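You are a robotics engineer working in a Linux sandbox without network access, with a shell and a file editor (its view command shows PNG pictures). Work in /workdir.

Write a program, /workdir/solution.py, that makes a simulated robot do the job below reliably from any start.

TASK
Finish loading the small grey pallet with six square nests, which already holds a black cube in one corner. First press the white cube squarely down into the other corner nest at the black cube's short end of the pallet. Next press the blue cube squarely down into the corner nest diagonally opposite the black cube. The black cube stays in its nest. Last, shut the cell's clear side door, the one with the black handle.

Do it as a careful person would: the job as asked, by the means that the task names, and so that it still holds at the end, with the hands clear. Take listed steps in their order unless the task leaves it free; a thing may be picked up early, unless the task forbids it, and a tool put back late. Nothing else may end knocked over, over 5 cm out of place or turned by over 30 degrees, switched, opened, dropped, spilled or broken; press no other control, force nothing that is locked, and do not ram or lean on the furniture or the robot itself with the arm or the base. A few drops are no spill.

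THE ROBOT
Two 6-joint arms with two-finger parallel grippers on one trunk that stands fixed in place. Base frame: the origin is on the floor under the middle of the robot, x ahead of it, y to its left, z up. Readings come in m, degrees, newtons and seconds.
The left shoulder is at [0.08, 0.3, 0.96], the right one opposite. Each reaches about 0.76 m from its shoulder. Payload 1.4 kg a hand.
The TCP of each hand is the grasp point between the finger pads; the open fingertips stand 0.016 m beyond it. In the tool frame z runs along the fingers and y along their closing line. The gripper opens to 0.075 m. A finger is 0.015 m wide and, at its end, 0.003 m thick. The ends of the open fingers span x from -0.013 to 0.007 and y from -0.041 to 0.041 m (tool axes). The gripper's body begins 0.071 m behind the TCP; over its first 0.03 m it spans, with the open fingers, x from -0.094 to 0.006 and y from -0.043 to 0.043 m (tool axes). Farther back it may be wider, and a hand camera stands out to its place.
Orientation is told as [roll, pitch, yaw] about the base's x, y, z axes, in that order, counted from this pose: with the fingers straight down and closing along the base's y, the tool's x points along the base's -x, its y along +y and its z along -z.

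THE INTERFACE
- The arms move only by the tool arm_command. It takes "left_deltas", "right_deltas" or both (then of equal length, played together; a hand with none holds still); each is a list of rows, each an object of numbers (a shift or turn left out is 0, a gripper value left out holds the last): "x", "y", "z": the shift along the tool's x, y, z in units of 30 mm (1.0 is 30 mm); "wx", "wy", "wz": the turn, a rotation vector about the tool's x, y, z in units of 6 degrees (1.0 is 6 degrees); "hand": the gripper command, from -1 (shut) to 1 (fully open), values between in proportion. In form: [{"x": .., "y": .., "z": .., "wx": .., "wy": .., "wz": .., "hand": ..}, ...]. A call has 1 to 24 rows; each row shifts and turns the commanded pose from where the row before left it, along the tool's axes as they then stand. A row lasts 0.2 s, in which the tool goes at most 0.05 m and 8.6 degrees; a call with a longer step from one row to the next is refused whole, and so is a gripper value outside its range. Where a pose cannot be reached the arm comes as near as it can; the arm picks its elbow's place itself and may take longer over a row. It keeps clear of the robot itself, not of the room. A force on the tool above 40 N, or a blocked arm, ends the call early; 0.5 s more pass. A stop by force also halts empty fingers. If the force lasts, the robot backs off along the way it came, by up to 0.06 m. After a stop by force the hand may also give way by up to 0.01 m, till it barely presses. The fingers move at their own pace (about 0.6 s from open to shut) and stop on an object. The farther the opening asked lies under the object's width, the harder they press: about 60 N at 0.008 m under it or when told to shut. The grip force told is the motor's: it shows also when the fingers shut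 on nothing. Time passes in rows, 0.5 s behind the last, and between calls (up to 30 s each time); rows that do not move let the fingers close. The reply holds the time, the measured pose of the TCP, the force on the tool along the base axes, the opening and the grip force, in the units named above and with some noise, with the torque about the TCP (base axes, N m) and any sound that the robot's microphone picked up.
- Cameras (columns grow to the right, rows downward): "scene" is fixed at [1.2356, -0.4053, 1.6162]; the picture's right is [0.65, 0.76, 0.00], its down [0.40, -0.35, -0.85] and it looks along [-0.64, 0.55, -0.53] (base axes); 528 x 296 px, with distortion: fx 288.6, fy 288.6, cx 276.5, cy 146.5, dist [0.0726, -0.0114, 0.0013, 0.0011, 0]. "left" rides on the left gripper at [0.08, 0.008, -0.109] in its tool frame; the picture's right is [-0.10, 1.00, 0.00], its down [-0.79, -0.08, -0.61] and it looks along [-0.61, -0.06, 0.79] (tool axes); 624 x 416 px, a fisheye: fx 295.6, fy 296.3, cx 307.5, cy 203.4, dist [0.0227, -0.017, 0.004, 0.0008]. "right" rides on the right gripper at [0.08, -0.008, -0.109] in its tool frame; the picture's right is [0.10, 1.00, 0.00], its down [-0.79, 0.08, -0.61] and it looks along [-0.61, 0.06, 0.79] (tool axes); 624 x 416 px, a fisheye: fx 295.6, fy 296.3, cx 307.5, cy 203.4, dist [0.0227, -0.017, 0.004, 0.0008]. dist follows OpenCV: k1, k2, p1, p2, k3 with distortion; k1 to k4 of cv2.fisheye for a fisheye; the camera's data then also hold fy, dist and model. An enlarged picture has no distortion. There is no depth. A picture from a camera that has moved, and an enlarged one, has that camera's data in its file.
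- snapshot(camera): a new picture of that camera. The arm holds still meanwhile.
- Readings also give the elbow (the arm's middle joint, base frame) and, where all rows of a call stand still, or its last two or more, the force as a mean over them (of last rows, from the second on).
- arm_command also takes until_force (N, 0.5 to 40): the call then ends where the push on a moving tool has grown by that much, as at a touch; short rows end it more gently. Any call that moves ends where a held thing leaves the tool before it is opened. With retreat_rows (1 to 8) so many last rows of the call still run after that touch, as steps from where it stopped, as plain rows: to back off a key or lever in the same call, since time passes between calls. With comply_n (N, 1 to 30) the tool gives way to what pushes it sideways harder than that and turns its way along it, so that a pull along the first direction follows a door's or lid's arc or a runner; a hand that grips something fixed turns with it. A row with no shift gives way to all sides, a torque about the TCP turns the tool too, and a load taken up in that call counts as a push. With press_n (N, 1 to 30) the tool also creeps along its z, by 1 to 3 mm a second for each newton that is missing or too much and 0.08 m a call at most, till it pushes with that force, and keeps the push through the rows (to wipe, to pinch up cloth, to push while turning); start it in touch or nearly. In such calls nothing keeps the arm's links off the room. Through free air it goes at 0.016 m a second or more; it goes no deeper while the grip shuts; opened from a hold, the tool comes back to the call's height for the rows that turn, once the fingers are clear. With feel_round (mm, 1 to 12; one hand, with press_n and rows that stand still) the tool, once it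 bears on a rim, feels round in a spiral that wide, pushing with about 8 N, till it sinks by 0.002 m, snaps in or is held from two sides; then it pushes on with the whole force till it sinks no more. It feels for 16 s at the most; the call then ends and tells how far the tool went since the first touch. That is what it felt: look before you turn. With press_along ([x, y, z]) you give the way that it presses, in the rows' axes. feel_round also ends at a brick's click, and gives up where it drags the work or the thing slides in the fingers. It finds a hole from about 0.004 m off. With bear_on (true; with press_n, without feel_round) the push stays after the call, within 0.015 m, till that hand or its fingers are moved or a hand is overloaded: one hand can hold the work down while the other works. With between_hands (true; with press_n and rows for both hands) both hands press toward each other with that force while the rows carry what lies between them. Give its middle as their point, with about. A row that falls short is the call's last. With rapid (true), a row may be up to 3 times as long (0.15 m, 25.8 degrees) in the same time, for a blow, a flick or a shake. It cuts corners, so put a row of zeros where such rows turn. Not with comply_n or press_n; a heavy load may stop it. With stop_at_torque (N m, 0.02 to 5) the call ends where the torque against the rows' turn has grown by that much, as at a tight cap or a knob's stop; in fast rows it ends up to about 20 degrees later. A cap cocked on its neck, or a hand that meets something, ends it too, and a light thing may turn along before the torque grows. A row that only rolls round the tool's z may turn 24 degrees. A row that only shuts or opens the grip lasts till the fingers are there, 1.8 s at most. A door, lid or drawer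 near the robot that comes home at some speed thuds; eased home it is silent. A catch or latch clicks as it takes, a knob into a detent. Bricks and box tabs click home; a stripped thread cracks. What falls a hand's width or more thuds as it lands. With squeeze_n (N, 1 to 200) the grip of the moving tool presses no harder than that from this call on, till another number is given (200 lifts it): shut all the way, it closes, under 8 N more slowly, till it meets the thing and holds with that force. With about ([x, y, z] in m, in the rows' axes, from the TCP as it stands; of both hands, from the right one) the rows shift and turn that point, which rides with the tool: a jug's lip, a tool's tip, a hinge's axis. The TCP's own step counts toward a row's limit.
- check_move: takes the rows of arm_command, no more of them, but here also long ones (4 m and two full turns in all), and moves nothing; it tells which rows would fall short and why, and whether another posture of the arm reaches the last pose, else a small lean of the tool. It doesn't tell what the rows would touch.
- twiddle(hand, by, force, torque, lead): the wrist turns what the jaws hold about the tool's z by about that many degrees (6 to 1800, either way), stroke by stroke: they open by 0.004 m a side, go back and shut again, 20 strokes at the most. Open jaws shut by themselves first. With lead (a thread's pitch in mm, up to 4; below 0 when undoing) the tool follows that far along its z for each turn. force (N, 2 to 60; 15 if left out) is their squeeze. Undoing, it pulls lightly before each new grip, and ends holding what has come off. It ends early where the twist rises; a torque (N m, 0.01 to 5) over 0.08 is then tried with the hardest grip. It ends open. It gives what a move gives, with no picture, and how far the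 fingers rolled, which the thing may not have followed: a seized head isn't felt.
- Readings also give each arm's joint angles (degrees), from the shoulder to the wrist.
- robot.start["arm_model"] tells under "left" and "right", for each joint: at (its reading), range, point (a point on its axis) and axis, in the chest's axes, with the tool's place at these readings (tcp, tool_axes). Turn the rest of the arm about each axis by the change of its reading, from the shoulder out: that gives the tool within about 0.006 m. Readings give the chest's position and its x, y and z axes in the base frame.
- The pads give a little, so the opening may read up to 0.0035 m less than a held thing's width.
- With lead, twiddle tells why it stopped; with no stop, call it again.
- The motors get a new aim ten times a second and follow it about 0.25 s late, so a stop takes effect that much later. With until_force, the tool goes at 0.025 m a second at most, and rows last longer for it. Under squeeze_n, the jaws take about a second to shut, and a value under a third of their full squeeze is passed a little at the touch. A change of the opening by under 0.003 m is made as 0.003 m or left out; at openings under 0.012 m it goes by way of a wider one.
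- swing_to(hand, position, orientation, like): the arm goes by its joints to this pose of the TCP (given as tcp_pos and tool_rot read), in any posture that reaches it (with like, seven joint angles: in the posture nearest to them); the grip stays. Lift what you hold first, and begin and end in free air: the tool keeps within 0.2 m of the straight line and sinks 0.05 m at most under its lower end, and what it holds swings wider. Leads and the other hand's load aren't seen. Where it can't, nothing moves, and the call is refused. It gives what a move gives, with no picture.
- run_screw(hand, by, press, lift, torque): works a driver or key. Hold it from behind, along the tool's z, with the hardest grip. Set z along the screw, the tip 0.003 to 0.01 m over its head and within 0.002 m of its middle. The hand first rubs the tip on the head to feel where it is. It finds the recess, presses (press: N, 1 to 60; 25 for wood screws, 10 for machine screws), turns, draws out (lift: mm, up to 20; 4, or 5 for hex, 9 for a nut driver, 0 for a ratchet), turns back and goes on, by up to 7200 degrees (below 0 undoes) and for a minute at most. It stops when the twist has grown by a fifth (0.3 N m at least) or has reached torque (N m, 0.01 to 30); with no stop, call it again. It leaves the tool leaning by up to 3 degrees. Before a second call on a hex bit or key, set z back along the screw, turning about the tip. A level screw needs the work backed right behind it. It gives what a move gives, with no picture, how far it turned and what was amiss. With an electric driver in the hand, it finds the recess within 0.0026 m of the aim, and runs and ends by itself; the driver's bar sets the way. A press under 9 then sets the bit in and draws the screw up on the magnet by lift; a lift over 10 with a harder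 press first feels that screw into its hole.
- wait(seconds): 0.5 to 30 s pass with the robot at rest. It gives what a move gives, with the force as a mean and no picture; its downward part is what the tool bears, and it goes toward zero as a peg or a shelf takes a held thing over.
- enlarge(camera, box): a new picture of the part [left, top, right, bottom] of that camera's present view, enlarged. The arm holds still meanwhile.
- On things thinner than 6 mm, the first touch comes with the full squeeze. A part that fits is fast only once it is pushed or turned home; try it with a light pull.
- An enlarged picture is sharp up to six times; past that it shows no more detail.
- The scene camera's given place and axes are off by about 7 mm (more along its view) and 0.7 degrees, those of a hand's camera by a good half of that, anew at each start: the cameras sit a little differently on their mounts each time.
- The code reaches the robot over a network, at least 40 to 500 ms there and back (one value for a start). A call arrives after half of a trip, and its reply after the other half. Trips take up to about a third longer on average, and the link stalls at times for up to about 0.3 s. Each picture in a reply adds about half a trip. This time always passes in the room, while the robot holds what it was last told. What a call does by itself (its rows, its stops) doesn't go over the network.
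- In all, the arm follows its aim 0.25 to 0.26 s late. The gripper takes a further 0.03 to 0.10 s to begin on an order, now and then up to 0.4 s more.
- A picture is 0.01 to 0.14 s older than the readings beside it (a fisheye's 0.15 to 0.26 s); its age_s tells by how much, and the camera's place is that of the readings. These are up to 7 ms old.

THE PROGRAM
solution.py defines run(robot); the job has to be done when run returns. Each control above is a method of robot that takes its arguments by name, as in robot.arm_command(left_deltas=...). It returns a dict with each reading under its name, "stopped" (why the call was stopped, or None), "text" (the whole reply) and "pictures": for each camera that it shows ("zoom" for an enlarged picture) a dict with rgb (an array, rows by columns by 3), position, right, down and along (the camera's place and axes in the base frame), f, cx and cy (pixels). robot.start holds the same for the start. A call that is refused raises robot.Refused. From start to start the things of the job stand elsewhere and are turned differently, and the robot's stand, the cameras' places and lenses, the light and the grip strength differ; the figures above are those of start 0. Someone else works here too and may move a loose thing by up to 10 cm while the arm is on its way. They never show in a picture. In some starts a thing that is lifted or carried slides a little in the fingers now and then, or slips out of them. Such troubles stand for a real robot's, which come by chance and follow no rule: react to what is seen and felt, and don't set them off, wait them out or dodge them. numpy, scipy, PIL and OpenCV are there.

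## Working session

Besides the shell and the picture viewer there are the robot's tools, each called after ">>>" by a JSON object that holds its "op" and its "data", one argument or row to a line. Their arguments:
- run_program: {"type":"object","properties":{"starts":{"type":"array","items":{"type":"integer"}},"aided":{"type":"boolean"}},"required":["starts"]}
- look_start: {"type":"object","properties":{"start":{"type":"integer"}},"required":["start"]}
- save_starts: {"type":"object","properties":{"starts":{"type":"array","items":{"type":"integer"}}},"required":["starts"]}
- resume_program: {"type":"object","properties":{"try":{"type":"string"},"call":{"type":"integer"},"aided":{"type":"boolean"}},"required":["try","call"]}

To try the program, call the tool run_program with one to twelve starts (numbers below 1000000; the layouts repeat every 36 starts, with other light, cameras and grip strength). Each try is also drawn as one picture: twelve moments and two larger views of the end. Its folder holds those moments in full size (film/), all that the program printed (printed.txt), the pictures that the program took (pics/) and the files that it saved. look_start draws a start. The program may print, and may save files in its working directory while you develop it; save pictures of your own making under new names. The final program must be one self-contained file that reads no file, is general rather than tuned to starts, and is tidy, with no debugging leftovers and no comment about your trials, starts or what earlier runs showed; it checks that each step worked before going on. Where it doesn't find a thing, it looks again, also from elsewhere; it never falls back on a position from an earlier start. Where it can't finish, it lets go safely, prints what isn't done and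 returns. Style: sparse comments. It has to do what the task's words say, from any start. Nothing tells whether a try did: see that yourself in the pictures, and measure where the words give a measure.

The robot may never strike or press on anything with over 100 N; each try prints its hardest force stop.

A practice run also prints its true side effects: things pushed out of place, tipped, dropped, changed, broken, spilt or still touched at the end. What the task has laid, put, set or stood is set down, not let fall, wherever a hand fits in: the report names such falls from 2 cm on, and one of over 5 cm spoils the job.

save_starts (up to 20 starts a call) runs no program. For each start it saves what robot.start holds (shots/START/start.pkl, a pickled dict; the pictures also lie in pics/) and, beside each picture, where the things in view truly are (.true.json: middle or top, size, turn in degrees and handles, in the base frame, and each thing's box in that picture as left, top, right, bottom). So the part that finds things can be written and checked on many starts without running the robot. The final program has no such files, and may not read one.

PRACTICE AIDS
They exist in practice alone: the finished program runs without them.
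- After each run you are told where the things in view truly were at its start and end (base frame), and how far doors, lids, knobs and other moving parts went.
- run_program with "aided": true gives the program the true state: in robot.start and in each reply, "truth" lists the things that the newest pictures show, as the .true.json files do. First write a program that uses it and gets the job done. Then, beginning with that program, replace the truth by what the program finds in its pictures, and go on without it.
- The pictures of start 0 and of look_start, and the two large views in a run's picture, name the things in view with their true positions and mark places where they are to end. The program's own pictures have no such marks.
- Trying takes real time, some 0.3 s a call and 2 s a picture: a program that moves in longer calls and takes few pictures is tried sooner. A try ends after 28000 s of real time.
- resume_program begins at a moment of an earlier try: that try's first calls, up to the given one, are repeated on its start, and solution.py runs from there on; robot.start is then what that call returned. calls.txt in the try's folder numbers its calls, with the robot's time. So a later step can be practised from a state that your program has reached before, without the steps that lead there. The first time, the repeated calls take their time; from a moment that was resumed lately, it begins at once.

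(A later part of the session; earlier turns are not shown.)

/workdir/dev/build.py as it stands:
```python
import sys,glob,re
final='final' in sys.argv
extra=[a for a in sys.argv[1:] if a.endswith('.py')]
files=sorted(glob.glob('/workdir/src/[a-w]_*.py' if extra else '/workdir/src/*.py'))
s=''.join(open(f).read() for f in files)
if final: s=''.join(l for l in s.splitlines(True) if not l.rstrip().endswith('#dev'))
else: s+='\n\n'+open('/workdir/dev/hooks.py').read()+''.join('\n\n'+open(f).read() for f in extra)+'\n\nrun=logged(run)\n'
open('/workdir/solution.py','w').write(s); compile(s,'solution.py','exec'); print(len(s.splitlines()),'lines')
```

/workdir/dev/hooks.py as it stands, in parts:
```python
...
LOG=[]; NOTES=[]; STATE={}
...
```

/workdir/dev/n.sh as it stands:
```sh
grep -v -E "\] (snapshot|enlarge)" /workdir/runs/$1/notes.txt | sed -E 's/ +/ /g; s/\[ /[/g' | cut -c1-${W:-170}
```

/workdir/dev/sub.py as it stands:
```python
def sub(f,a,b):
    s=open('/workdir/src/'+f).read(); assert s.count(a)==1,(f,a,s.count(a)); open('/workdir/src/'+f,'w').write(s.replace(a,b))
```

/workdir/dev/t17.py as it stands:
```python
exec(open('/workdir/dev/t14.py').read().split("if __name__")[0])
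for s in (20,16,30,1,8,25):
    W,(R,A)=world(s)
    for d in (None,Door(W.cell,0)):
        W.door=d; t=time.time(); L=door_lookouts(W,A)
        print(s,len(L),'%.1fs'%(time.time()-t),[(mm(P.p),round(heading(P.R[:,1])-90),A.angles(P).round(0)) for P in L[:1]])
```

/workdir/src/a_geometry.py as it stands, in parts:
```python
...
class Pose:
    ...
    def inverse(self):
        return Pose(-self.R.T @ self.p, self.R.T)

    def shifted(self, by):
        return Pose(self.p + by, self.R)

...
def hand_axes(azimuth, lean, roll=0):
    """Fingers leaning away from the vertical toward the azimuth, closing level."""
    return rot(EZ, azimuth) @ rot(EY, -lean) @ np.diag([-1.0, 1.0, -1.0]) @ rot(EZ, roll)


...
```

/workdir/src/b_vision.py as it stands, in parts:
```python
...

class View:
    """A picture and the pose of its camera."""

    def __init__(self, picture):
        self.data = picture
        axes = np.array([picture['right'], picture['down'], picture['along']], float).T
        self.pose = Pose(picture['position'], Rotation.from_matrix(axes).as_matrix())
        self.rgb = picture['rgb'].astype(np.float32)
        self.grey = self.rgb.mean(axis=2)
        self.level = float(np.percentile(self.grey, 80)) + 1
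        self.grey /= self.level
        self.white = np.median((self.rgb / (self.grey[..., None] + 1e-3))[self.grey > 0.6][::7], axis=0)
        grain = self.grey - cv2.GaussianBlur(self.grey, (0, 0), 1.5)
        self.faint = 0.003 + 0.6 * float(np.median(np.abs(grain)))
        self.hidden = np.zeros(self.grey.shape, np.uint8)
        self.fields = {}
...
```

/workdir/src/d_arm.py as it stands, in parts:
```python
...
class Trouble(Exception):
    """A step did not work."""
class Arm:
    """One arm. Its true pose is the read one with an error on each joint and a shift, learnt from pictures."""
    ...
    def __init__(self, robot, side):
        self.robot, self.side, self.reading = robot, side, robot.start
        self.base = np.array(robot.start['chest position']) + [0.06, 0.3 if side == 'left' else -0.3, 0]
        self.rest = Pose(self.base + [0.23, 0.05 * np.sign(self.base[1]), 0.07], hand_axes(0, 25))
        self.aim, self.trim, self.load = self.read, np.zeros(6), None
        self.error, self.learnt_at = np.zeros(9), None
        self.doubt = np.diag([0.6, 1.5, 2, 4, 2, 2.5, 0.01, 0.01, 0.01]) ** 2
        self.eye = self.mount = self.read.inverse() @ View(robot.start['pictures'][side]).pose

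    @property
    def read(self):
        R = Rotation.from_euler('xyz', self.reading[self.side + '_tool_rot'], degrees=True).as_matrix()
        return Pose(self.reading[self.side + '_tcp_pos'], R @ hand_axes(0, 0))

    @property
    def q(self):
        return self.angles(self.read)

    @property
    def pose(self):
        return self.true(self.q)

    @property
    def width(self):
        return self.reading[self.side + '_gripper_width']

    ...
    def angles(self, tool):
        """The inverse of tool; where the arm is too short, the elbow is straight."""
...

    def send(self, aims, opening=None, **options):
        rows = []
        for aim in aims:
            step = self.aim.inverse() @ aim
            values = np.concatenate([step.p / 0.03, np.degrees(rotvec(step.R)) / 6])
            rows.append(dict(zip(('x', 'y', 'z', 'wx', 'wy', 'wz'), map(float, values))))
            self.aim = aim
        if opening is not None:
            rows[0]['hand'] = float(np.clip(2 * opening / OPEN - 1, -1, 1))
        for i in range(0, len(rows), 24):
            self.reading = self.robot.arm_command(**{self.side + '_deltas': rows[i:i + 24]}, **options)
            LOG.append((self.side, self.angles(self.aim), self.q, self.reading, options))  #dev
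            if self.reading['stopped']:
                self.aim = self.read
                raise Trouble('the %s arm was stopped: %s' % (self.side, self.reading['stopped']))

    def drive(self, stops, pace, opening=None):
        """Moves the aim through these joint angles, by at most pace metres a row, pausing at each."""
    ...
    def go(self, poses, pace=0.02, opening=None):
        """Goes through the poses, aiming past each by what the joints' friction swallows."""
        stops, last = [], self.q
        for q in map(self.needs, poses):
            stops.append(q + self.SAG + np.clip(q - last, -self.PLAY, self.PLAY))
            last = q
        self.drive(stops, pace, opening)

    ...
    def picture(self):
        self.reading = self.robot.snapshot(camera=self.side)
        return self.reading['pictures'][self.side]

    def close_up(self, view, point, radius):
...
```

>>> {"op": "run_program", "data": {
  "starts": [20,13,18,2]
}}

```text
start 20: the program ran to its end; ended at 12 s after 6 calls; force stops 0; side effects: none; picture: runs/017_start20/film.png
truly, at the start (base frame, m): cube middle [0.566, 0.006, 0.892], turned 34.0 degrees; pallet front left nest top [0.561, -0.081, 0.885], turned -45.0 degrees; cube middle [0.703, -0.253, 0.892], turned 105.0 degrees; pallet front right nest top [0.62, -0.141, 0.885], turned -45.0 degrees; clear guard door middle [0.797, 0.41, 1.258], turned to 12.0 degrees (shut 0.0, open 95.0); cube pallet middle [0.605, -0.096, 0.886], turned -45.0 degrees; cube middle [0.59, -0.052, 0.897], turned -45.0 degrees; pen drawer middle [0.698, -0.177, 0.64], slid to 0.0 (shut 0.0, open 0.4)
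truly, at the end (base frame, m): cube middle [0.566, 0.006, 0.892], turned 34.0 degrees; pallet front left nest top [0.561, -0.081, 0.885], turned -45.0 degrees; cube middle [0.703, -0.253, 0.892], turned 105.0 degrees; pallet front right nest top [0.62, -0.141, 0.885], turned -45.0 degrees; clear guard door middle [0.797, 0.41, 1.258], turned to 12.0 degrees (shut 0.0, open 95.0); cube middle [0.59, -0.052, 0.897], turned -45.0 degrees; cube pallet middle [0.605, -0.096, 0.886], turned -45.0 degrees; wavy contour stand middle [0.794, 0.011, 1.019], turned -90.0 degrees; wavy front clamp lever middle [0.795, -0.031, 0.894], turned to -0.0 degrees (shut 0.0, open 90.0); wavy rear clamp lever middle [0.795, 0.04, 0.894], turned to -0.0 degrees (shut 0.0, open 90.0); spiral contour stand middle [0.829, 0.117, 1.029], turned -90.0 degrees; spiral front clamp lever middle [0.831, 0.075, 0.894], turned to -0.0 degrees (shut 0.0, open 90.0); pen drawer middle [0.698, -0.177, 0.64], slid to 0.0 (shut 0.0, open 0.4)
truly, parts that move: clear guard door turns from 0 (shut) to 95 (open) degrees: 12 at the start, 12 to 12 on the way, 12 at the end; pen drawer slides from 0 (shut) to 400 (open) mm: 0 at the start, 0 to 0 on the way, 0 at the end; wavy front clamp lever turns from 0 (shut) to 90 (open) degrees: -0 at the start, -0 to -0 on the way, -0 at the end; wavy rear clamp lever turns from 0 (shut) to 90 (open) degrees: -0 at the start, -0 to -0 on the way, -0 at the end; spiral front clamp lever turns from 0 (shut) to 90 (open) degrees: -0 at the start, -0 to -0 on the way, -0 at the end
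.inverse()@self.pose,self.width,self.side); return v
  File "solution.py", line 761, in view_of
    view.pose = self.pose @ self.eye
                ^^^^^^^^^
  File "solution.py", line 609, in pose
    return self.true(self.q)
                     ^^^^^^
  File "solution.py", line 605, in q
    return self.angles(self.read)
                       ^^^^^^^^^
  File "solution.py", line 600, in read
    R = Rotation.from_euler('xyz', self.reading[self.side + '_tool_rot'], degrees=True).as_matrix()
                                   ~~~~~~~~~~~~^^^^^^^^^^^^^^^^^^^^^^^^^
KeyError: 'right_tool_rot'

start 13: the program ran to its end; ended at 15 s after 6 calls; force stops 0; side effects: none; picture: runs/017_start13/film.png
truly, at the start (base frame, m): cube middle [0.53, -0.021, 0.892], turned -47.0 degrees; pallet front left nest top [0.561, -0.082, 0.885], turned -45.0 degrees; cube middle [0.713, -0.267, 0.892], turned -82.0 degrees; pallet front right nest top [0.621, -0.141, 0.885], turned -45.0 degrees; clear guard door middle [0.797, 0.41, 1.258], turned to 12.0 degrees (shut 0.0, open 95.0); cube pallet middle [0.606, -0.097, 0.886], turned -45.0 degrees; cube middle [0.591, -0.052, 0.897], turned -45.0 degrees; pen middle [0.569, -0.074, 0.615], turned -49.0 degrees; pen drawer middle [0.698, -0.177, 0.64], slid to 0.0 (shut 0.0, open 0.4); sticky notes middle [0.735, -0.24, 0.614], turned -40.0 degrees
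truly, at the end (base frame, m): cube middle [0.53, -0.021, 0.892], turned -47.0 degrees; pallet front left nest top [0.561, -0.082, 0.885], turned -45.0 degrees; cube middle [0.713, -0.267, 0.892], turned -82.0 degrees; pallet front right nest top [0.621, -0.141, 0.885], turned -45.0 degrees; clear guard door middle [0.797, 0.41, 1.258], turned to 12.0 degrees (shut 0.0, open 95.0); cube middle [0.591, -0.052, 0.897], turned -45.0 degrees; cube pallet middle [0.606, -0.097, 0.886], turned -45.0 degrees; wavy contour stand middle [0.794, 0.011, 1.019], turned -90.0 degrees; wavy front clamp lever middle [0.795, -0.031, 0.894], turned to -0.0 degrees (shut 0.0, open 90.0); wavy rear clamp lever middle [0.795, 0.04, 0.894], turned to -0.0 degrees (shut 0.0, open 90.0); spiral contour stand middle [0.829, 0.117, 1.029], turned -90.0 degrees; spiral front clamp lever middle [0.831, 0.075, 0.894], turned to -0.0 degrees (shut 0.0, open 90.0)
truly, parts that move: clear guard door turns from 0 (shut) to 95 (open) degrees: 12 at the start, 12 to 12 on the way, 12 at the end; pen drawer slides from 0 (shut) to 400 (open) mm: 0 at the start, 0 to 0 on the way, 0 at the end; wavy front clamp lever turns from 0 (shut) to 90 (open) degrees: -0 at the start, -0 to -0 on the way, -0 at the end; wavy rear clamp lever turns from 0 (shut) to 90 (open) degrees: -0 at the start, -0 to -0 on the way, -0 at the end; spiral front clamp lever turns from 0 (shut) to 90 (open) degrees: -0 at the start, -0 to -0 on the way, -0 at the end
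.inverse()@self.pose,self.width,self.side); return v
  File "solution.py", line 761, in view_of
    view.pose = self.pose @ self.eye
                ^^^^^^^^^
  File "solution.py", line 609, in pose
    return self.true(self.q)
                     ^^^^^^
  File "solution.py", line 605, in q
    return self.angles(self.read)
                       ^^^^^^^^^
  File "solution.py", line 600, in read
    R = Rotation.from_euler('xyz', self.reading[self.side + '_tool_rot'], degrees=True).as_matrix()
                                   ~~~~~~~~~~~~^^^^^^^^^^^^^^^^^^^^^^^^^
KeyError: 'right_tool_rot'

start 18: the program ran to its end; ended at 15 s after 6 calls; force stops 0; side effects: none; picture: runs/017_start18/film.png
truly, at the start (base frame, m): cube middle [0.523, -0.018, 0.892], turned 130.0 degrees; pallet front left nest top [0.606, -0.084, 0.885], turned -45.0 degrees; cube middle [0.696, -0.245, 0.892], turned -96.0 degrees; pallet front right nest top [0.665, -0.144, 0.885], turned -45.0 degrees; clear guard door middle [0.797, 0.41, 1.258], turned to 12.0 degrees (shut 0.0, open 95.0); cube pallet middle [0.651, -0.099, 0.886], turned -45.0 degrees; cube middle [0.636, -0.054, 0.897], turned -45.0 degrees; pen middle [0.569, -0.074, 0.615], turned -49.0 degrees; pen drawer middle [0.698, -0.177, 0.64], slid to 0.0 (shut 0.0, open 0.4); sticky notes middle [0.735, -0.24, 0.614], turned -40.0 degrees
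truly, at the end (base frame, m): cube middle [0.523, -0.018, 0.892], turned 130.0 degrees; pallet front left nest top [0.606, -0.084, 0.885], turned -45.0 degrees; cube middle [0.696, -0.245, 0.892], turned -96.0 degrees; pallet front right nest top [0.665, -0.144, 0.885], turned -45.0 degrees; clear guard door middle [0.797, 0.41, 1.258], turned to 12.0 degrees (shut 0.0, open 95.0); cube middle [0.636, -0.054, 0.897], turned -45.0 degrees; cube pallet middle [0.651, -0.099, 0.886], turned -45.0 degrees; wavy contour stand middle [0.794, 0.011, 1.019], turned -90.0 degrees; wavy front clamp lever middle [0.795, -0.031, 0.894], turned to -0.0 degrees (shut 0.0, open 90.0); wavy rear clamp lever middle [0.795, 0.04, 0.894], turned to -0.0 degrees (shut 0.0, open 90.0); spiral contour stand middle [0.829, 0.117, 1.029], turned -90.0 degrees; spiral front clamp lever middle [0.831, 0.075, 0.894], turned to -0.0 degrees (shut 0.0, open 90.0); pen drawer middle [0.698, -0.177, 0.64], slid to 0.0 (shut 0.0, open 0.4)
truly, parts that move: clear guard door turns from 0 (shut) to 95 (open) degrees: 12 at the start, 12 to 12 on the way, 12 at the end; pen drawer slides from 0 (shut) to 400 (open) mm: 0 at the start, 0 to 0 on the way, 0 at the end; wavy front clamp lever turns from 0 (shut) to 90 (open) degrees: -0 at the start, -0 to -0 on the way, -0 at the end; wavy rear clamp lever turns from 0 (shut) to 90 (open) degrees: -0 at the start, -0 to -0 on the way, -0 at the end; spiral front clamp lever turns from 0 (shut) to 90 (open) degrees: -0 at the start, -0 to -0 on the way, -0 at the end
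.inverse()@self.pose,self.width,self.side); return v
  File "solution.py", line 761, in view_of
    view.pose = self.pose @ self.eye
                ^^^^^^^^^
  File "solution.py", line 609, in pose
    return self.true(self.q)
                     ^^^^^^
  File "solution.py", line 605, in q
    return self.angles(self.read)
                       ^^^^^^^^^
  File "solution.py", line 600, in read
    R = Rotation.from_euler('xyz', self.reading[self.side + '_tool_rot'], degrees=True).as_matrix()
                                   ~~~~~~~~~~~~^^^^^^^^^^^^^^^^^^^^^^^^^
KeyError: 'right_tool_rot'

start 2: the program ran to its end; ended at 10 s after 6 calls; force stops 0; side effects: none; picture: runs/017_start2/film.png
truly, at the start (base frame, m): cube middle [0.543, -0.218, 0.892], turned 13.0 degrees; pallet front left nest top [0.566, -0.298, 0.885], turned -45.0 degrees; cube middle [0.704, -0.477, 0.892], turned -10.0 degrees; pallet front right nest top [0.625, -0.358, 0.885], turned -45.0 degrees; clear guard door middle [0.797, 0.198, 1.258], turned to 12.0 degrees (shut 0.0, open 95.0); cube middle [0.595, -0.269, 0.897], turned -45.0 degrees; cube pallet middle [0.61, -0.313, 0.886], turned -45.0 degrees
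truly, at the end (base frame, m): cube middle [0.543, -0.218, 0.892], turned 13.0 degrees; pallet front left nest top [0.566, -0.298, 0.885], turned -45.0 degrees; cube middle [0.704, -0.477, 0.892], turned -10.0 degrees; pallet front right nest top [0.625, -0.358, 0.885], turned -45.0 degrees; clear guard door middle [0.797, 0.198, 1.258], turned to 12.0 degrees (shut 0.0, open 95.0); cube middle [0.595, -0.269, 0.897], turned -45.0 degrees; cube pallet middle [0.61, -0.313, 0.886], turned -45.0 degrees; wavy contour stand middle [0.794, -0.202, 1.019], turned -90.0 degrees; wavy front clamp lever middle [0.795, -0.243, 0.894], turned to -0.0 degrees (shut 0.0, open 90.0); wavy rear clamp lever middle [0.795, -0.173, 0.894], turned to -0.0 degrees (shut 0.0, open 90.0); spiral contour stand middle [0.829, -0.096, 1.029], turned -90.0 degrees; spiral front clamp lever middle [0.831, -0.137, 0.894], turned to -0.0 degrees (shut 0.0, open 90.0)
truly, parts that move: clear guard door turns from 0 (shut) to 95 (open) degrees: 12 at the start, 12 to 12 on the way, 12 at the end; wavy front clamp lever turns from 0 (shut) to 90 (open) degrees: -0 at the start, -0 to -0 on the way, -0 at the end; wavy rear clamp lever turns from 0 (shut) to 90 (open) degrees: -0 at the start, -0 to -0 on the way, -0 at the end; spiral front clamp lever turns from 0 (shut) to 90 (open) degrees: -0 at the start, -0 to -0 on the way, -0 at the end
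.inverse()@self.pose,self.width,self.side); return v
  File "solution.py", line 761, in view_of
    view.pose = self.pose @ self.eye
                ^^^^^^^^^
  File "solution.py", line 609, in pose
    return self.true(self.q)
                     ^^^^^^
  File "solution.py", line 605, in q
    return self.angles(self.read)
                       ^^^^^^^^^
  File "solution.py", line 600, in read
    R = Rotation.from_euler('xyz', self.reading[self.side + '_tool_rot'], degrees=True).as_matrix()
                                   ~~~~~~~~~~~~^^^^^^^^^^^^^^^^^^^^^^^^^
KeyError: 'right_tool_rot'
```

```bash
cd /workdir && python3 - <<'E'
exec(open('dev/sub.py').read())
sub('d_arm.py','''        self.reading = self.robot.snapshot(camera=self.side)
        return self.reading['pictures'][self.side]
''','''        picture = self.robot.snapshot(camera=self.side)['pictures'][self.side]
        self.read = camera_pose(picture) @ self.mount.inverse()
        return picture
''')
sub('d_arm.py','''    @property
    def read(self):
        R = Rotation.from_euler('xyz', self.reading[self.side + '_tool_rot'], degrees=True).as_matrix()
        return Pose(self.reading[self.side + '_tcp_pos'], R @ hand_axes(0, 0))
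''','''    def take_reading(self, reply):
        R = Rotation.from_euler('xyz', reply[self.side + '_tool_rot'], degrees=True).as_matrix()
        self.read = Pose(reply[self.side + '_tcp_pos'], R @ hand_axes(0, 0))
        self.width = reply[self.side + '_gripper_width']
        self.force = np.array(reply[self.side + '_wrist_force'])  #dev
''')
sub('d_arm.py','''    @property
    def width(self):
        return self.reading[self.side + '_gripper_width']

    @property
    def force(self):
        return np.array(self.reading[self.side + '_wrist_force'])

''','')
sub('d_arm.py','''        self.robot, self.side, self.reading = robot, side, robot.start
''','''        self.robot, self.side = robot, side
        self.take_reading(robot.start)
''')
sub('d_arm.py',"View(robot.start['pictures'][side]).pose","camera_pose(robot.start['pictures'][side])")
sub('d_arm.py','''            self.reading = self.robot.arm_command(**{self.side + '_deltas': rows[i:i + 24]}, **options)
            LOG.append((self.side, self.angles(self.aim), self.q, self.reading, options))  #dev
            if self.reading['stopped']:
                self.aim = self.read
                raise Trouble('the %s arm was stopped: %s' % (self.side, self.reading['stopped']))
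''','''            reply = self.robot.arm_command(**{self.side + '_deltas': rows[i:i + 24]})
            self.take_reading(reply)
            LOG.append((self.side, self.angles(self.aim), self.q, reply, i + 24 >= len(rows)))  #dev
            if reply['stopped']:
                self.aim = self.read
                raise Trouble('the %s arm was stopped: %s' % (self.side, reply['stopped']))
''')
sub('d_arm.py','def send(self, aims, opening=None, **options):','def send(self, aims, opening=None):')
sub('b_vision.py','''class View:
    """A picture and the pose of its camera."""

    def __init__(self, picture):
        self.data = picture
        axes = np.array([picture['right'], picture['down'], picture['along']], float).T
        self.pose = Pose(picture['position'], Rotation.from_matrix(axes).as_matrix())
''','''def camera_pose(picture):
    axes = np.array([picture['right'], picture['down'], picture['along']], float).T
    return Pose(picture['position'], Rotation.from_matrix(axes).as_matrix())


class View:
    """A picture and the pose of its camera."""

    def __init__(self, picture):
        self.data, self.pose = picture, camera_pose(picture)
''')
E
python3 dev/build.py; python3 dev/t17.py | head -2
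```

```text
1565 lines
20 5 0.2s [(array([ 359.6,  219.7, 1160.3]), -15, array([-15., -22.,  95.,  52.,   0.,   0.]))]
20 5 0.2s [(array([ 389.3,  109.9, 1160.3]), -50, array([-24.,   5.,  65.,  68., -18.,  19.]))]
```

>>> {"op": "run_program", "data": {
  "starts": [20]
}}

```text
start 20: the program ran to its end; ended at 167 s after 99 calls; force stops 0; side effects: none; picture: runs/018_start20/film.png
truly, at the start (base frame, m): cube middle [0.566, 0.006, 0.892], turned 34.0 degrees; pallet front left nest top [0.561, -0.081, 0.885], turned -45.0 degrees; cube middle [0.703, -0.253, 0.892], turned 105.0 degrees; pallet front right nest top [0.62, -0.141, 0.885], turned -45.0 degrees; clear guard door middle [0.797, 0.41, 1.258], turned to 12.0 degrees (shut 0.0, open 95.0); cube pallet middle [0.605, -0.096, 0.886], turned -45.0 degrees; cube middle [0.59, -0.052, 0.897], turned -45.0 degrees; pen drawer middle [0.698, -0.177, 0.64], slid to 0.0 (shut 0.0, open 0.4)
truly, at the end (base frame, m): cube middle [0.562, -0.082, 0.897], turned 45.0 degrees; pallet front left nest top [0.561, -0.081, 0.885], turned -45.0 degrees; cube middle [0.621, -0.141, 0.897], turned 134.0 degrees; pallet front right nest top [0.62, -0.141, 0.885], turned -45.0 degrees; clear guard door middle [0.848, 0.347, 1.258], turned to -0.0 degrees (shut 0.0, open 95.0); cube pallet middle [0.605, -0.096, 0.886], turned -45.0 degrees
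truly, parts that move: clear guard door turns from 0 (shut) to 95 (open) degrees: 12 at the start, -0 to 12 on the way, -0 at the end; pen drawer slides from 0 (shut) to 400 (open) mm: 0 at the start, 0 to 0 on the way, 0 at the end; wavy front clamp lever turns from 0 (shut) to 90 (open) degrees: -0 at the start, -0 to -0 on the way, -0 at the end; wavy rear clamp lever turns from 0 (shut) to 90 (open) degrees: -0 at the start, -0 to -0 on the way, -0 at the end; spiral front clamp lever turns from 0 (shut) to 90 (open) degrees: -0 at the start, -0 to -0 on the way, -0 at the end; spiral rear clamp lever turns from 0 (shut) to 90 (open) degrees: -0 at the start, -0 to -0 on the way, -0 at the end; cube drawer slides from 0 (shut) to 400 (open) mm: 0 at the start, 0 to 0 on the way, 0 at the end
Trying again: the hand does not get to the white cube
Done.
```

```bash
cd /workdir && dev/n.sh 018_start20 | grep -v -E "fit (blue|white) 0.[0-4]" | tail -n +4 | cut -c1-130 | head -150
```

```text
route 147.3 (0.048, 0, 0)
 lock 0.86 d [4.8 -0.2 -12.8] [-1.9 6.6 0.9] spread 12.0 4
 colour black [0.58 0.58 0.57]
 colour black [0.32 0.32 0.32]
 colour black [0.93 0.93 0.93]
 colour black [0.93 0.92 0.92]
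black [0. 0.88 0. 0. ]
cell [0.96 0.41 0.57 0.2 0.56] [583.2 88.6 880. ] -44.3466
 fit white 0.93 [0.4 -0.3 -0.1] [-0. -0. 4.3]
 colour white [0.67 0.68 0.67]
 fit white 0.58 [1. 1.4 1. ] [7.2 -5.5 -3.1]
 colour white [0.87 0.88 0.89]
 fit blue 0.96 [1.2 -0.1 -0.3] [0. -0. 3.8]
 colour blue [0.29 0.38 0.61]
 fit blue 0.57 [1.9 1.5 -0.7] [3.4 -1.9 -2.8]
 colour blue [0.58 0.59 0.58]
 fit blue 0.56 [2.4 1.1 -0.4] [3. -2.4 -2.8]
 colour blue [0.7 0.71 0.7 ]
 fit blue 0.56 [0.8 0.9 0.4] [1.2 -4.1 -3.6]
 colour blue [0.7 0.7 0.7]
 fit blue 0.53 [-0.2 0.3 1.8] [0.2 -2.5 -3.6]
 colour blue [0.88 0.87 0.87]
== plan white (4.4, array([-3.4, -0. , 14.2]), np.float64(46.0))
route 24.8 (0.048, 0, 0)
 lock 0.95 d [2.4 1.1 1.5] [0.1 0.2 -0. ] spread 4.8 0.5
 fit white 0.88 [-0.1 -0.2 -0. ] [0. -0.1 -0.2]
take 0.018 miss [-20.4 -11.2 45.1] [-0.1 0.6 0.3] trim [0. 0. 0. 0. 0. 0.]
 lock 0.93 d [-0.1 0.5 0.1] [-0.1 0. -0. ] spread 2.6 0.4
 fit white 0.81 [-0.1 0. 0.1] [-0. -0. 0.4]
 fit white 0.83 [0.1 0.4 0.1] [0. 0. 0.3]
take 0 miss [-1. 1.6 17.9] [0.2 0.1 -0.5] trim [-0.08 -0. -0.05 0.16 -0.3 -0.08]
 lock 0.90 d [-0.3 1.7 0.1] [0. 0. 0.1] spread 2.4 0.4
 fit white 0.85 [-0.5 -0.5 0.2] [0. -0. 0.7]
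take 0 miss [-0.5 3. -1.6] [0.1 0.3 -0.7] trim [-0.14 -0.23 0.04 0.15 -0.26 -0.38]
 lock 0.90 d [-0.4 1.4 -0.1] [-0. 0. 0.1] spread 2.2 0.4
 fit white 0.79 [0.3 0.1 0. ] [-0. 0. -0.2]
take 0 miss [-2. 2. -2.6] [-0.3 -0. 0.4] trim [-0.35 -0.25 -0.44 0.54 0.08 -0.4 ]
 lock 0.92 d [-0.3 -0.2 0.1] [-0. 0. 0.] spread 2.2 0.4
 fit white 0.75 [-0.4 -0.2 0.2] [-0. -0. 0.1]
take None miss [-0. 0.8 2.7] [0.1 -0.1 0.2] trim [-0.38 -0.19 0.09 0.03 -0.09 -0.21]
TROUBLE the hand does not get to the white cube
route 3.6 (0.048, 0, 0)
 lock 0.95 d [-0.1 -1.7 -2.4] [0. 0.1 0. ] spread 4.6 0.6
cell [0.92 0.66 0.4 0.5 0.55] [582.7 88.1 880. ] -44.4757
 fit white 0.92 [0.4 -0.3 -0.1] [0. -0. 3.4]
 colour white [0.95 0.93 0.92]
 fit blue 0.96 [1.2 -0.2 -0.2] [-0. -0. 3.7]
 colour blue [0.3 0.39 0.6 ]
== plan white (4.4, array([-3.4, 0. , 14.2]), np.float64(46.0))
route 25.0 (0.048, 0, 0)
 lock 0.96 d [1. -1. 1.8] [0.1 -0.1 -0.1] spread 4.2 0.5
 fit white 0.84 [-0.4 -0.3 0.1] [0. -0. 0.2]
take 0.018 miss [-20.7 -13.6 42. ] [-0.4 0.2 -0.3] trim [-0.38 -0.19 0.09 0.03 -0.09 -0.21]
 lock 0.92 d [-0.6 1.8 0.2] [-0. -0.1 0. ] spread 2.6 0.4
 fit white 0.76 [-0. 0.2 0.3] [-0. 0. 1.4]
 fit white 0.85 [0.2 0.4 0.1] [0. 0.1 -0.2]
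take 0 miss [-0.6 0. 15.9] [0.2 0.2 -1.4] trim [-0.18 -0.33 -0.14 0.32 -0.24 -0.5 ]
 lock 0.93 d [0. -0.3 -0.1] [-0. 0. 0.] spread 2.3 0.4
 fit white 0.88 [-0.4 -0.7 0.3] [-0. -0.1 0.1]
take 0 miss [-0. 1.5 1.6] [-0.2 -0.3 0. ] trim [-0.37 -0.27 0.14 0.09 0.03 -0.38]
width 23.9
 lock 0.92 d [-0.2 0.3 -0. ] [0. 0. 0.] spread 2.2 0.4
 fit white 0.98 [-0.3 0.6 0.8] [0.1 -0.1 -0.7]
route 2.1 (0.048, 0, 0.06)
 lock 0.98 d [2.5 -1.3 -1.1] [0.1 0.2 -0.1] spread 3.2 0.5
 fit white 0.90 [0.1 0.1 0. ] [-0.1 -0. -0.3]
miss [1. -1.7 24.3] 1.7 grip [-2.6 -0.4 13.5] F [-5. -2.6 -2. ] trim [-0.37 -0.27 0.14 0.09 0.03 -0.38]
 lock 0.99 d [0.2 0. 0.1] [-0. 0. -0.] spread 2.3 0.4
 fit white 0.93 [0.4 0.3 -0.1] [-0.3 -0.2 -0.1]
miss [-1.1 -1.2 13. ] 1.2 grip [-3.2 -0.5 13.6] F [-0.7 0.1 1.6] trim [-0.25 0.06 0.01 -0.03 0.15 -0.3 ]
 lock 0.97 d [0. -0. -0.1] [-0. 0. -0.] spread 2.2 0.4
 fit white 0.90 [0.3 0.1 -0.1] [0.4 -0.4 0.1]
miss [-0.8 -0.8 9.8] 0.8 grip [-3.3 -0.3 13.7] F [-0.5 -0.4 2.1] trim [-0.19 0. -0.01 -0.05 0.13 -0.27]
 lock 0.89 d [-0.1 -0. -0. ] [-0. -0. -0.] spread 2.2 0.4
 fit white 0.84 [0. -0. -0.2] [-0.3 0.2 -0. ]
miss [-0.9 -0.7 1.5] 0.9 grip [-3.4 -0.3 13.9] F [1. -0.6 1.7] trim [-0.19 0. -0.01 -0.05 0.13 -0.27]
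press [-3.8 -0.5 6.2]
 lock 0.97 d [-1.2 1. -1.4] [0.1 0.1 0.1] spread 2.6 0.4
 fit white 0.87 [1.7 0.4 -0.3] [1.2 -0.7 0.3]
 fit white 0.81 [-0.9 -0.4 0.8] [-1.3 1. 0.2]
 seat white [-0.6 -0.5 0.5] [0.3 -0.2 0.5]
== plan blue (4.4, array([-4.2, -0. , 13.8]), np.float64(46.0))
route 17.4 (0.048, 0, 0)
 lock 0.98 d [-2.4 6.2 -0.9] [0.1 0. 0. ] spread 4.6 0.6
 fit blue 1.00 [0.2 -0.2 -0.2] [-0. -0.1 1.1]
take 0.018 miss [-26.8 3.2 45.6] [-0.1 -0.2 -1. ] trim [-0.19 0. -0.01 -0.05 0.13 -0.27]
 lock 0.84 d [-3.3 0.5 -2.6] [-0.1 0. 0.1] spread 2.7 0.4
 fit blue 0.94 [0.4 0.3 0.4] [-0. 0. 0.4]
 fit blue 0.96 [0.1 0.3 0.3] [-0.1 0. 0.2]
take 0 miss [-5. 3.8 12. ] [-0.1 0.5 -0.1] trim [-0.53 -0.3 0.08 -0.35 0.09 -0.34]
 fit blue 0.81 [-0.8 -0.3 -0.2] [-0. 0. -0.1]
take 0 miss [0.1 0.1 0.7] [-0.1 0.1 0. ] trim [-0.52 -0.32 0.41 -0.77 0.13 -0.35]
width 23.9
 fit blue 0.98 [-0. 0. 0.7] [-0.1 -0.2 0. ]
route 8.0 (0.048, 0, 0)
 lock 0.92 d [5.3 -6.7 1.7] [-0. 0.2 -0.3] spread 3.7 0.5
 fit blue 0.90 [-0.2 -0.2 0. ] [0.3 -0.1 -0.1]
miss [-2.5 -7.1 27. ] 7.3 grip [-4. -0.7 14.1] F [6.4 1.1 1.5] trim [-0.52 -0.32 0.41 -0.77 0.13 -0.35]
 lock 0.92 d [0.8 0.5 2. ] [0. -0.1 0. ] spread 2.3 0.4
 fit blue 0.83 [0. -0. 0.1] [0.1 -0.2 -0.1]
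miss [-1. -4.4 12.4] 4.4 grip [-3.9 -0.7 14.1] F [-0.4 -0.4 0.9] trim [-0.1 -0.2 -0.11 -0.08 0.18 -0. ]
 lock 0.94 d [-0.2 0.3 -0.1] [-0. -0. 0.] spread 2.2 0.4
 fit blue 0.73 [0.2 -0.2 -0.3] [0.1 0. 0.1]
miss [1. 0.8 12.3] 1.0 grip [-3.9 -0.5 14.4] F [0.1 -0.8 1.6] trim [-0.15 -0.25 0.13 -0.22 0.19 -0.06]
 lock 0.93 d [0.1 -0.3 -0.1] [0. 0. 0.] spread 2.2 0.4
 fit blue 0.71 [0.1 0. -0. ] [0. 0.1 -0.1]
miss [-0.2 -0.8 12.5] 0.8 grip [-4. -0.5 14.5] F [0.7 0. 1.3] trim [-0.11 -0.23 0.19 -0.21 0.15 -0.11]
 lock 0.87 d [0.1 -0.1 0.3] [0. -0.1 -0.1] spread 2.3 0.4
 fit blue 0.58 [-0. 0. -0.1] [-0.2 0.4 -0.1]
 fit blue 0.58 [-0. -0.1 0. ] [0. 0.4 -0.2]
 fit blue 0.50 [-0.8 -1.1 -1.2] [-0. -0.7 0. ]
 fit blue 0.53 [-1. -1.4 -3.1] [0.7 -1.2 0.1]
miss [-0.4 -0.2 0.8] 0.4 grip [-4. -0.5 14.5] F [0.2 -0.3 2.5] trim [-0.11 -0.23 0.19 -0.21 0.15 -0.11]
press [-2. -1.3 7.1]
 lock 0.99 d [-1.2 2.5 -2. ] [-0. 0. 0.1] spread 2.6 0.4
 fit blue 0.85 [1.3 -0. 0. ] [0.8 -0.6 -0.7]
 fit blue 0.83 [-0.2 0.2 0.3] [-1. 0.7 -0. ]
 seat blue [-0.7 -0.9 0.4] [0.2 0.1 -0.8]
route 19.4 (0.048, 0, 0)
route 279.9 (0.048, 0, 0)
 lock 0.81 d [-3.9 7.9 1.9] [1.8 -2.4 0.2] spread 12.0 4
door [0.66 11.4 ] 0.8462 11.4295 [43. 46. 43.] 187.3333
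route 38.9 (0.048, 0, 0)
 [86] !! None ['left_mean force: [-5.98, 0.78, -0.29]', 'right_mean force: [1.07, -0.46, 0.52]', "left joints allow a turn about t
push 1.5 0.1 [-3.9 2. 0.4]
push 1.0 0.0 [-4.6 1. -0.5]
push 0.5 -0.3 [-5.2 0.1 -0.1]
push 0.0 0.8 [-4.3 1.1 -0.2]
push -0.5 -0.4 [-1.3 0.9 1. ]
push -1.0 5.2 [-8. 3.7 0.9]
push -1.5 10.6 [-13.9 6.7 1.7]
push -2.0 16.3 [-15.5 8.5 3.9]
route 14.5 (0.048, 0, 0)
 lock 0.82 d [3.9 10.4 -5.3] [1.5 0.2 -0.6] spread 10.3 0.8
door [0.61 0.4 ] 0.75 0.3042 [33. 38. 35.] 170.6667
route 103.0 (0.048, 0, 0)
```

```bash
cd /workdir && grep '!!' runs/018_start20/notes.txt | cut -c1-900; cat > dev/x4.py <<'E'
def run(robot):
    A=Arm(robot,'right'); print([k for k in robot.start if k not in('pictures','text')])
    def probe(tag):
        base=A.aim; out=[]
        q0=A.angles(base)
        for s in (1,-1,1,-1):
            A.drive([q0+s*3,q0],.02); out.append(A.q-q0)
        print(tag,np.round(np.mean(out,0),2),'half',np.round((out[0]-out[1])/2,2))
    A.go([Pose(A.base+[.21,0,-.03],hand_axes(0,5)),A.rest]); probe('initial')
    def swing(P):
        e=Rotation.from_matrix(P.R@hand_axes(0,0).T).as_euler('xyz',degrees=True); like=A.last['right_joint angles']
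        r=robot.swing_to(hand='right',position=[float(x) for x in P.p],orientation=[float(x) for x in e],like=list(like)); A.take_reading(r); A.aim=P; print('swing',r['stopped'],np.round(A.q-A.angles(P),2),r['time_s'])
    A.last=LOG[-1][3]; swing(A.aim); probe('after swing')
    P=Pose([.56,-.33,.93],hand_axes(0,35)); A.go([P]); probe('table')
    try: A.drive([A.angles(P.shifted([0,0,-.17]))],.01)
    except Trouble as t: print(t)
    print('z',A.read.p, LOG[-1][3]['right_wrist_force'])
    A.go([P]); probe('after stop')
    A.last=LOG[-1][3]; swing(A.aim); probe('after swing')
E
python3 dev/build.py dev/x4.py
```

```text
  [86] !! None ['left_mean force: [-5.98, 0.78, -0.29]', 'right_mean force: [1.07, -0.46, 0.52]', "left joints allow a turn about the tool's z of: [100.0, -130.0]", 'heard: click']
1331 lines
```

>>> {"op": "run_program", "data": {
  "starts": [20]
}}

```text
start 20: the program ran to its end; ended at 67 s after 26 calls; force stops 1, the hardest at 43 N; side effects: none; picture: runs/019_start20/film.png
truly, at the start (base frame, m): cube middle [0.566, 0.006, 0.892], turned 34.0 degrees; pallet front left nest top [0.561, -0.081, 0.885], turned -45.0 degrees; cube middle [0.703, -0.253, 0.892], turned 105.0 degrees; pallet front right nest top [0.62, -0.141, 0.885], turned -45.0 degrees; clear guard door middle [0.797, 0.41, 1.258], turned to 12.0 degrees (shut 0.0, open 95.0); cube pallet middle [0.605, -0.096, 0.886], turned -45.0 degrees; cube middle [0.59, -0.052, 0.897], turned -45.0 degrees; pen drawer middle [0.698, -0.177, 0.64], slid to 0.0 (shut 0.0, open 0.4)
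truly, at the end (base frame, m): cube middle [0.566, 0.006, 0.892], turned 34.0 degrees; pallet front left nest top [0.561, -0.081, 0.885], turned -45.0 degrees; cube middle [0.703, -0.253, 0.892], turned 105.0 degrees; pallet front right nest top [0.62, -0.141, 0.885], turned -45.0 degrees; clear guard door middle [0.797, 0.41, 1.258], turned to 12.0 degrees (shut 0.0, open 95.0); cube pallet middle [0.605, -0.096, 0.886], turned -45.0 degrees; cube middle [0.59, -0.052, 0.897], turned -45.0 degrees; pen drawer middle [0.698, -0.177, 0.64], slid to 0.0 (shut 0.0, open 0.4); pen middle [0.663, -0.168, 0.615], turned -43.0 degrees; pen middle [0.616, -0.121, 0.615], turned -46.0 degrees; board eraser middle [0.785, -0.318, 0.623], turned 35.0 degrees; wavy front clamp lever middle [0.795, -0.031, 0.894], turned to -0.0 degrees (shut 0.0, open 90.0); pen middle [0.569, -0.074, 0.615], turned -49.0 degrees; wavy contour stand middle [0.794, 0.011, 1.019], turned -90.0 degrees; wavy rear clamp lever middle [0.795, 0.04, 0.894], turned to -0.0 degrees (shut 0.0, open 90.0)
truly, parts that move: clear guard door turns from 0 (shut) to 95 (open) degrees: 12 at the start, 12 to 12 on the way, 12 at the end; pen drawer slides from 0 (shut) to 400 (open) mm: 0 at the start, 0 to 0 on the way, 0 at the end; wavy front clamp lever turns from 0 (shut) to 90 (open) degrees: -0 at the start, -0 to -0 on the way, -0 at the end; wavy rear clamp lever turns from 0 (shut) to 90 (open) degrees: -0 at the start, -0 to -0 on the way, -0 at the end; cube drawer slides from 0 (shut) to 400 (open) mm: 0 at the start, 0 to 0 on the way, 0 at the end
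['stopped', 'time_s', 'left_tcp_pos', 'left_tool_rot', 'left_wrist_force', 'left_wrist_torque', 'left_gripper_width', 'left_finger_force', 'left_joint angles', 'left_elbow', 'right_tcp_pos', 'right_tool_rot', 'right_wrist_force', 'right_wrist_torque', 'right_gripper_width', 'right_finger_force', 'right_joint angles', 'right_elbow', 'chest position', 'chest axes', 'arm_model']
initial [ 0.09 -0.1   0.13  0.02 -0.07  0.11] half [0.3  0.45 0.2  0.56 0.1  0.45]
swing None [-0.15 -0.47  0.03 -0.34 -0.23 -0.12] 14.2
after swing [ 0.15 -0.04  0.18 -0.08 -0.12  0.1 ] half [0.27 0.18 0.47 0.4  0.29 0.27]
table [ 0.04 -0.11  0.27 -0.01 -0.04 -0.02] half [0.27 0.49 0.47 0.41 0.29 0.37]
the right arm was stopped: stopped in row 14 (right hand): the force on the tool passed its limit at 43 N (the readings are from after the stop); the commanded pose is now the measured one
z [ 0.5601 -0.334   0.9122] [-1.2, -1.1, 6.3]
after stop [ 0.22  0.9   1.38 -3.85 -1.29  0.02] half [ 0.1   0.13 -0.01  0.23 -0.08  0.27]
swing None [ 0.09  0.73  0.84 -0.39 -0.54 -0.15] 55.5
after swing [-0.01 -0.06  0.15 -0.01 -0.06  0.03] half [0.34 0.72 0.29 0.35 0.21 0.35]
```

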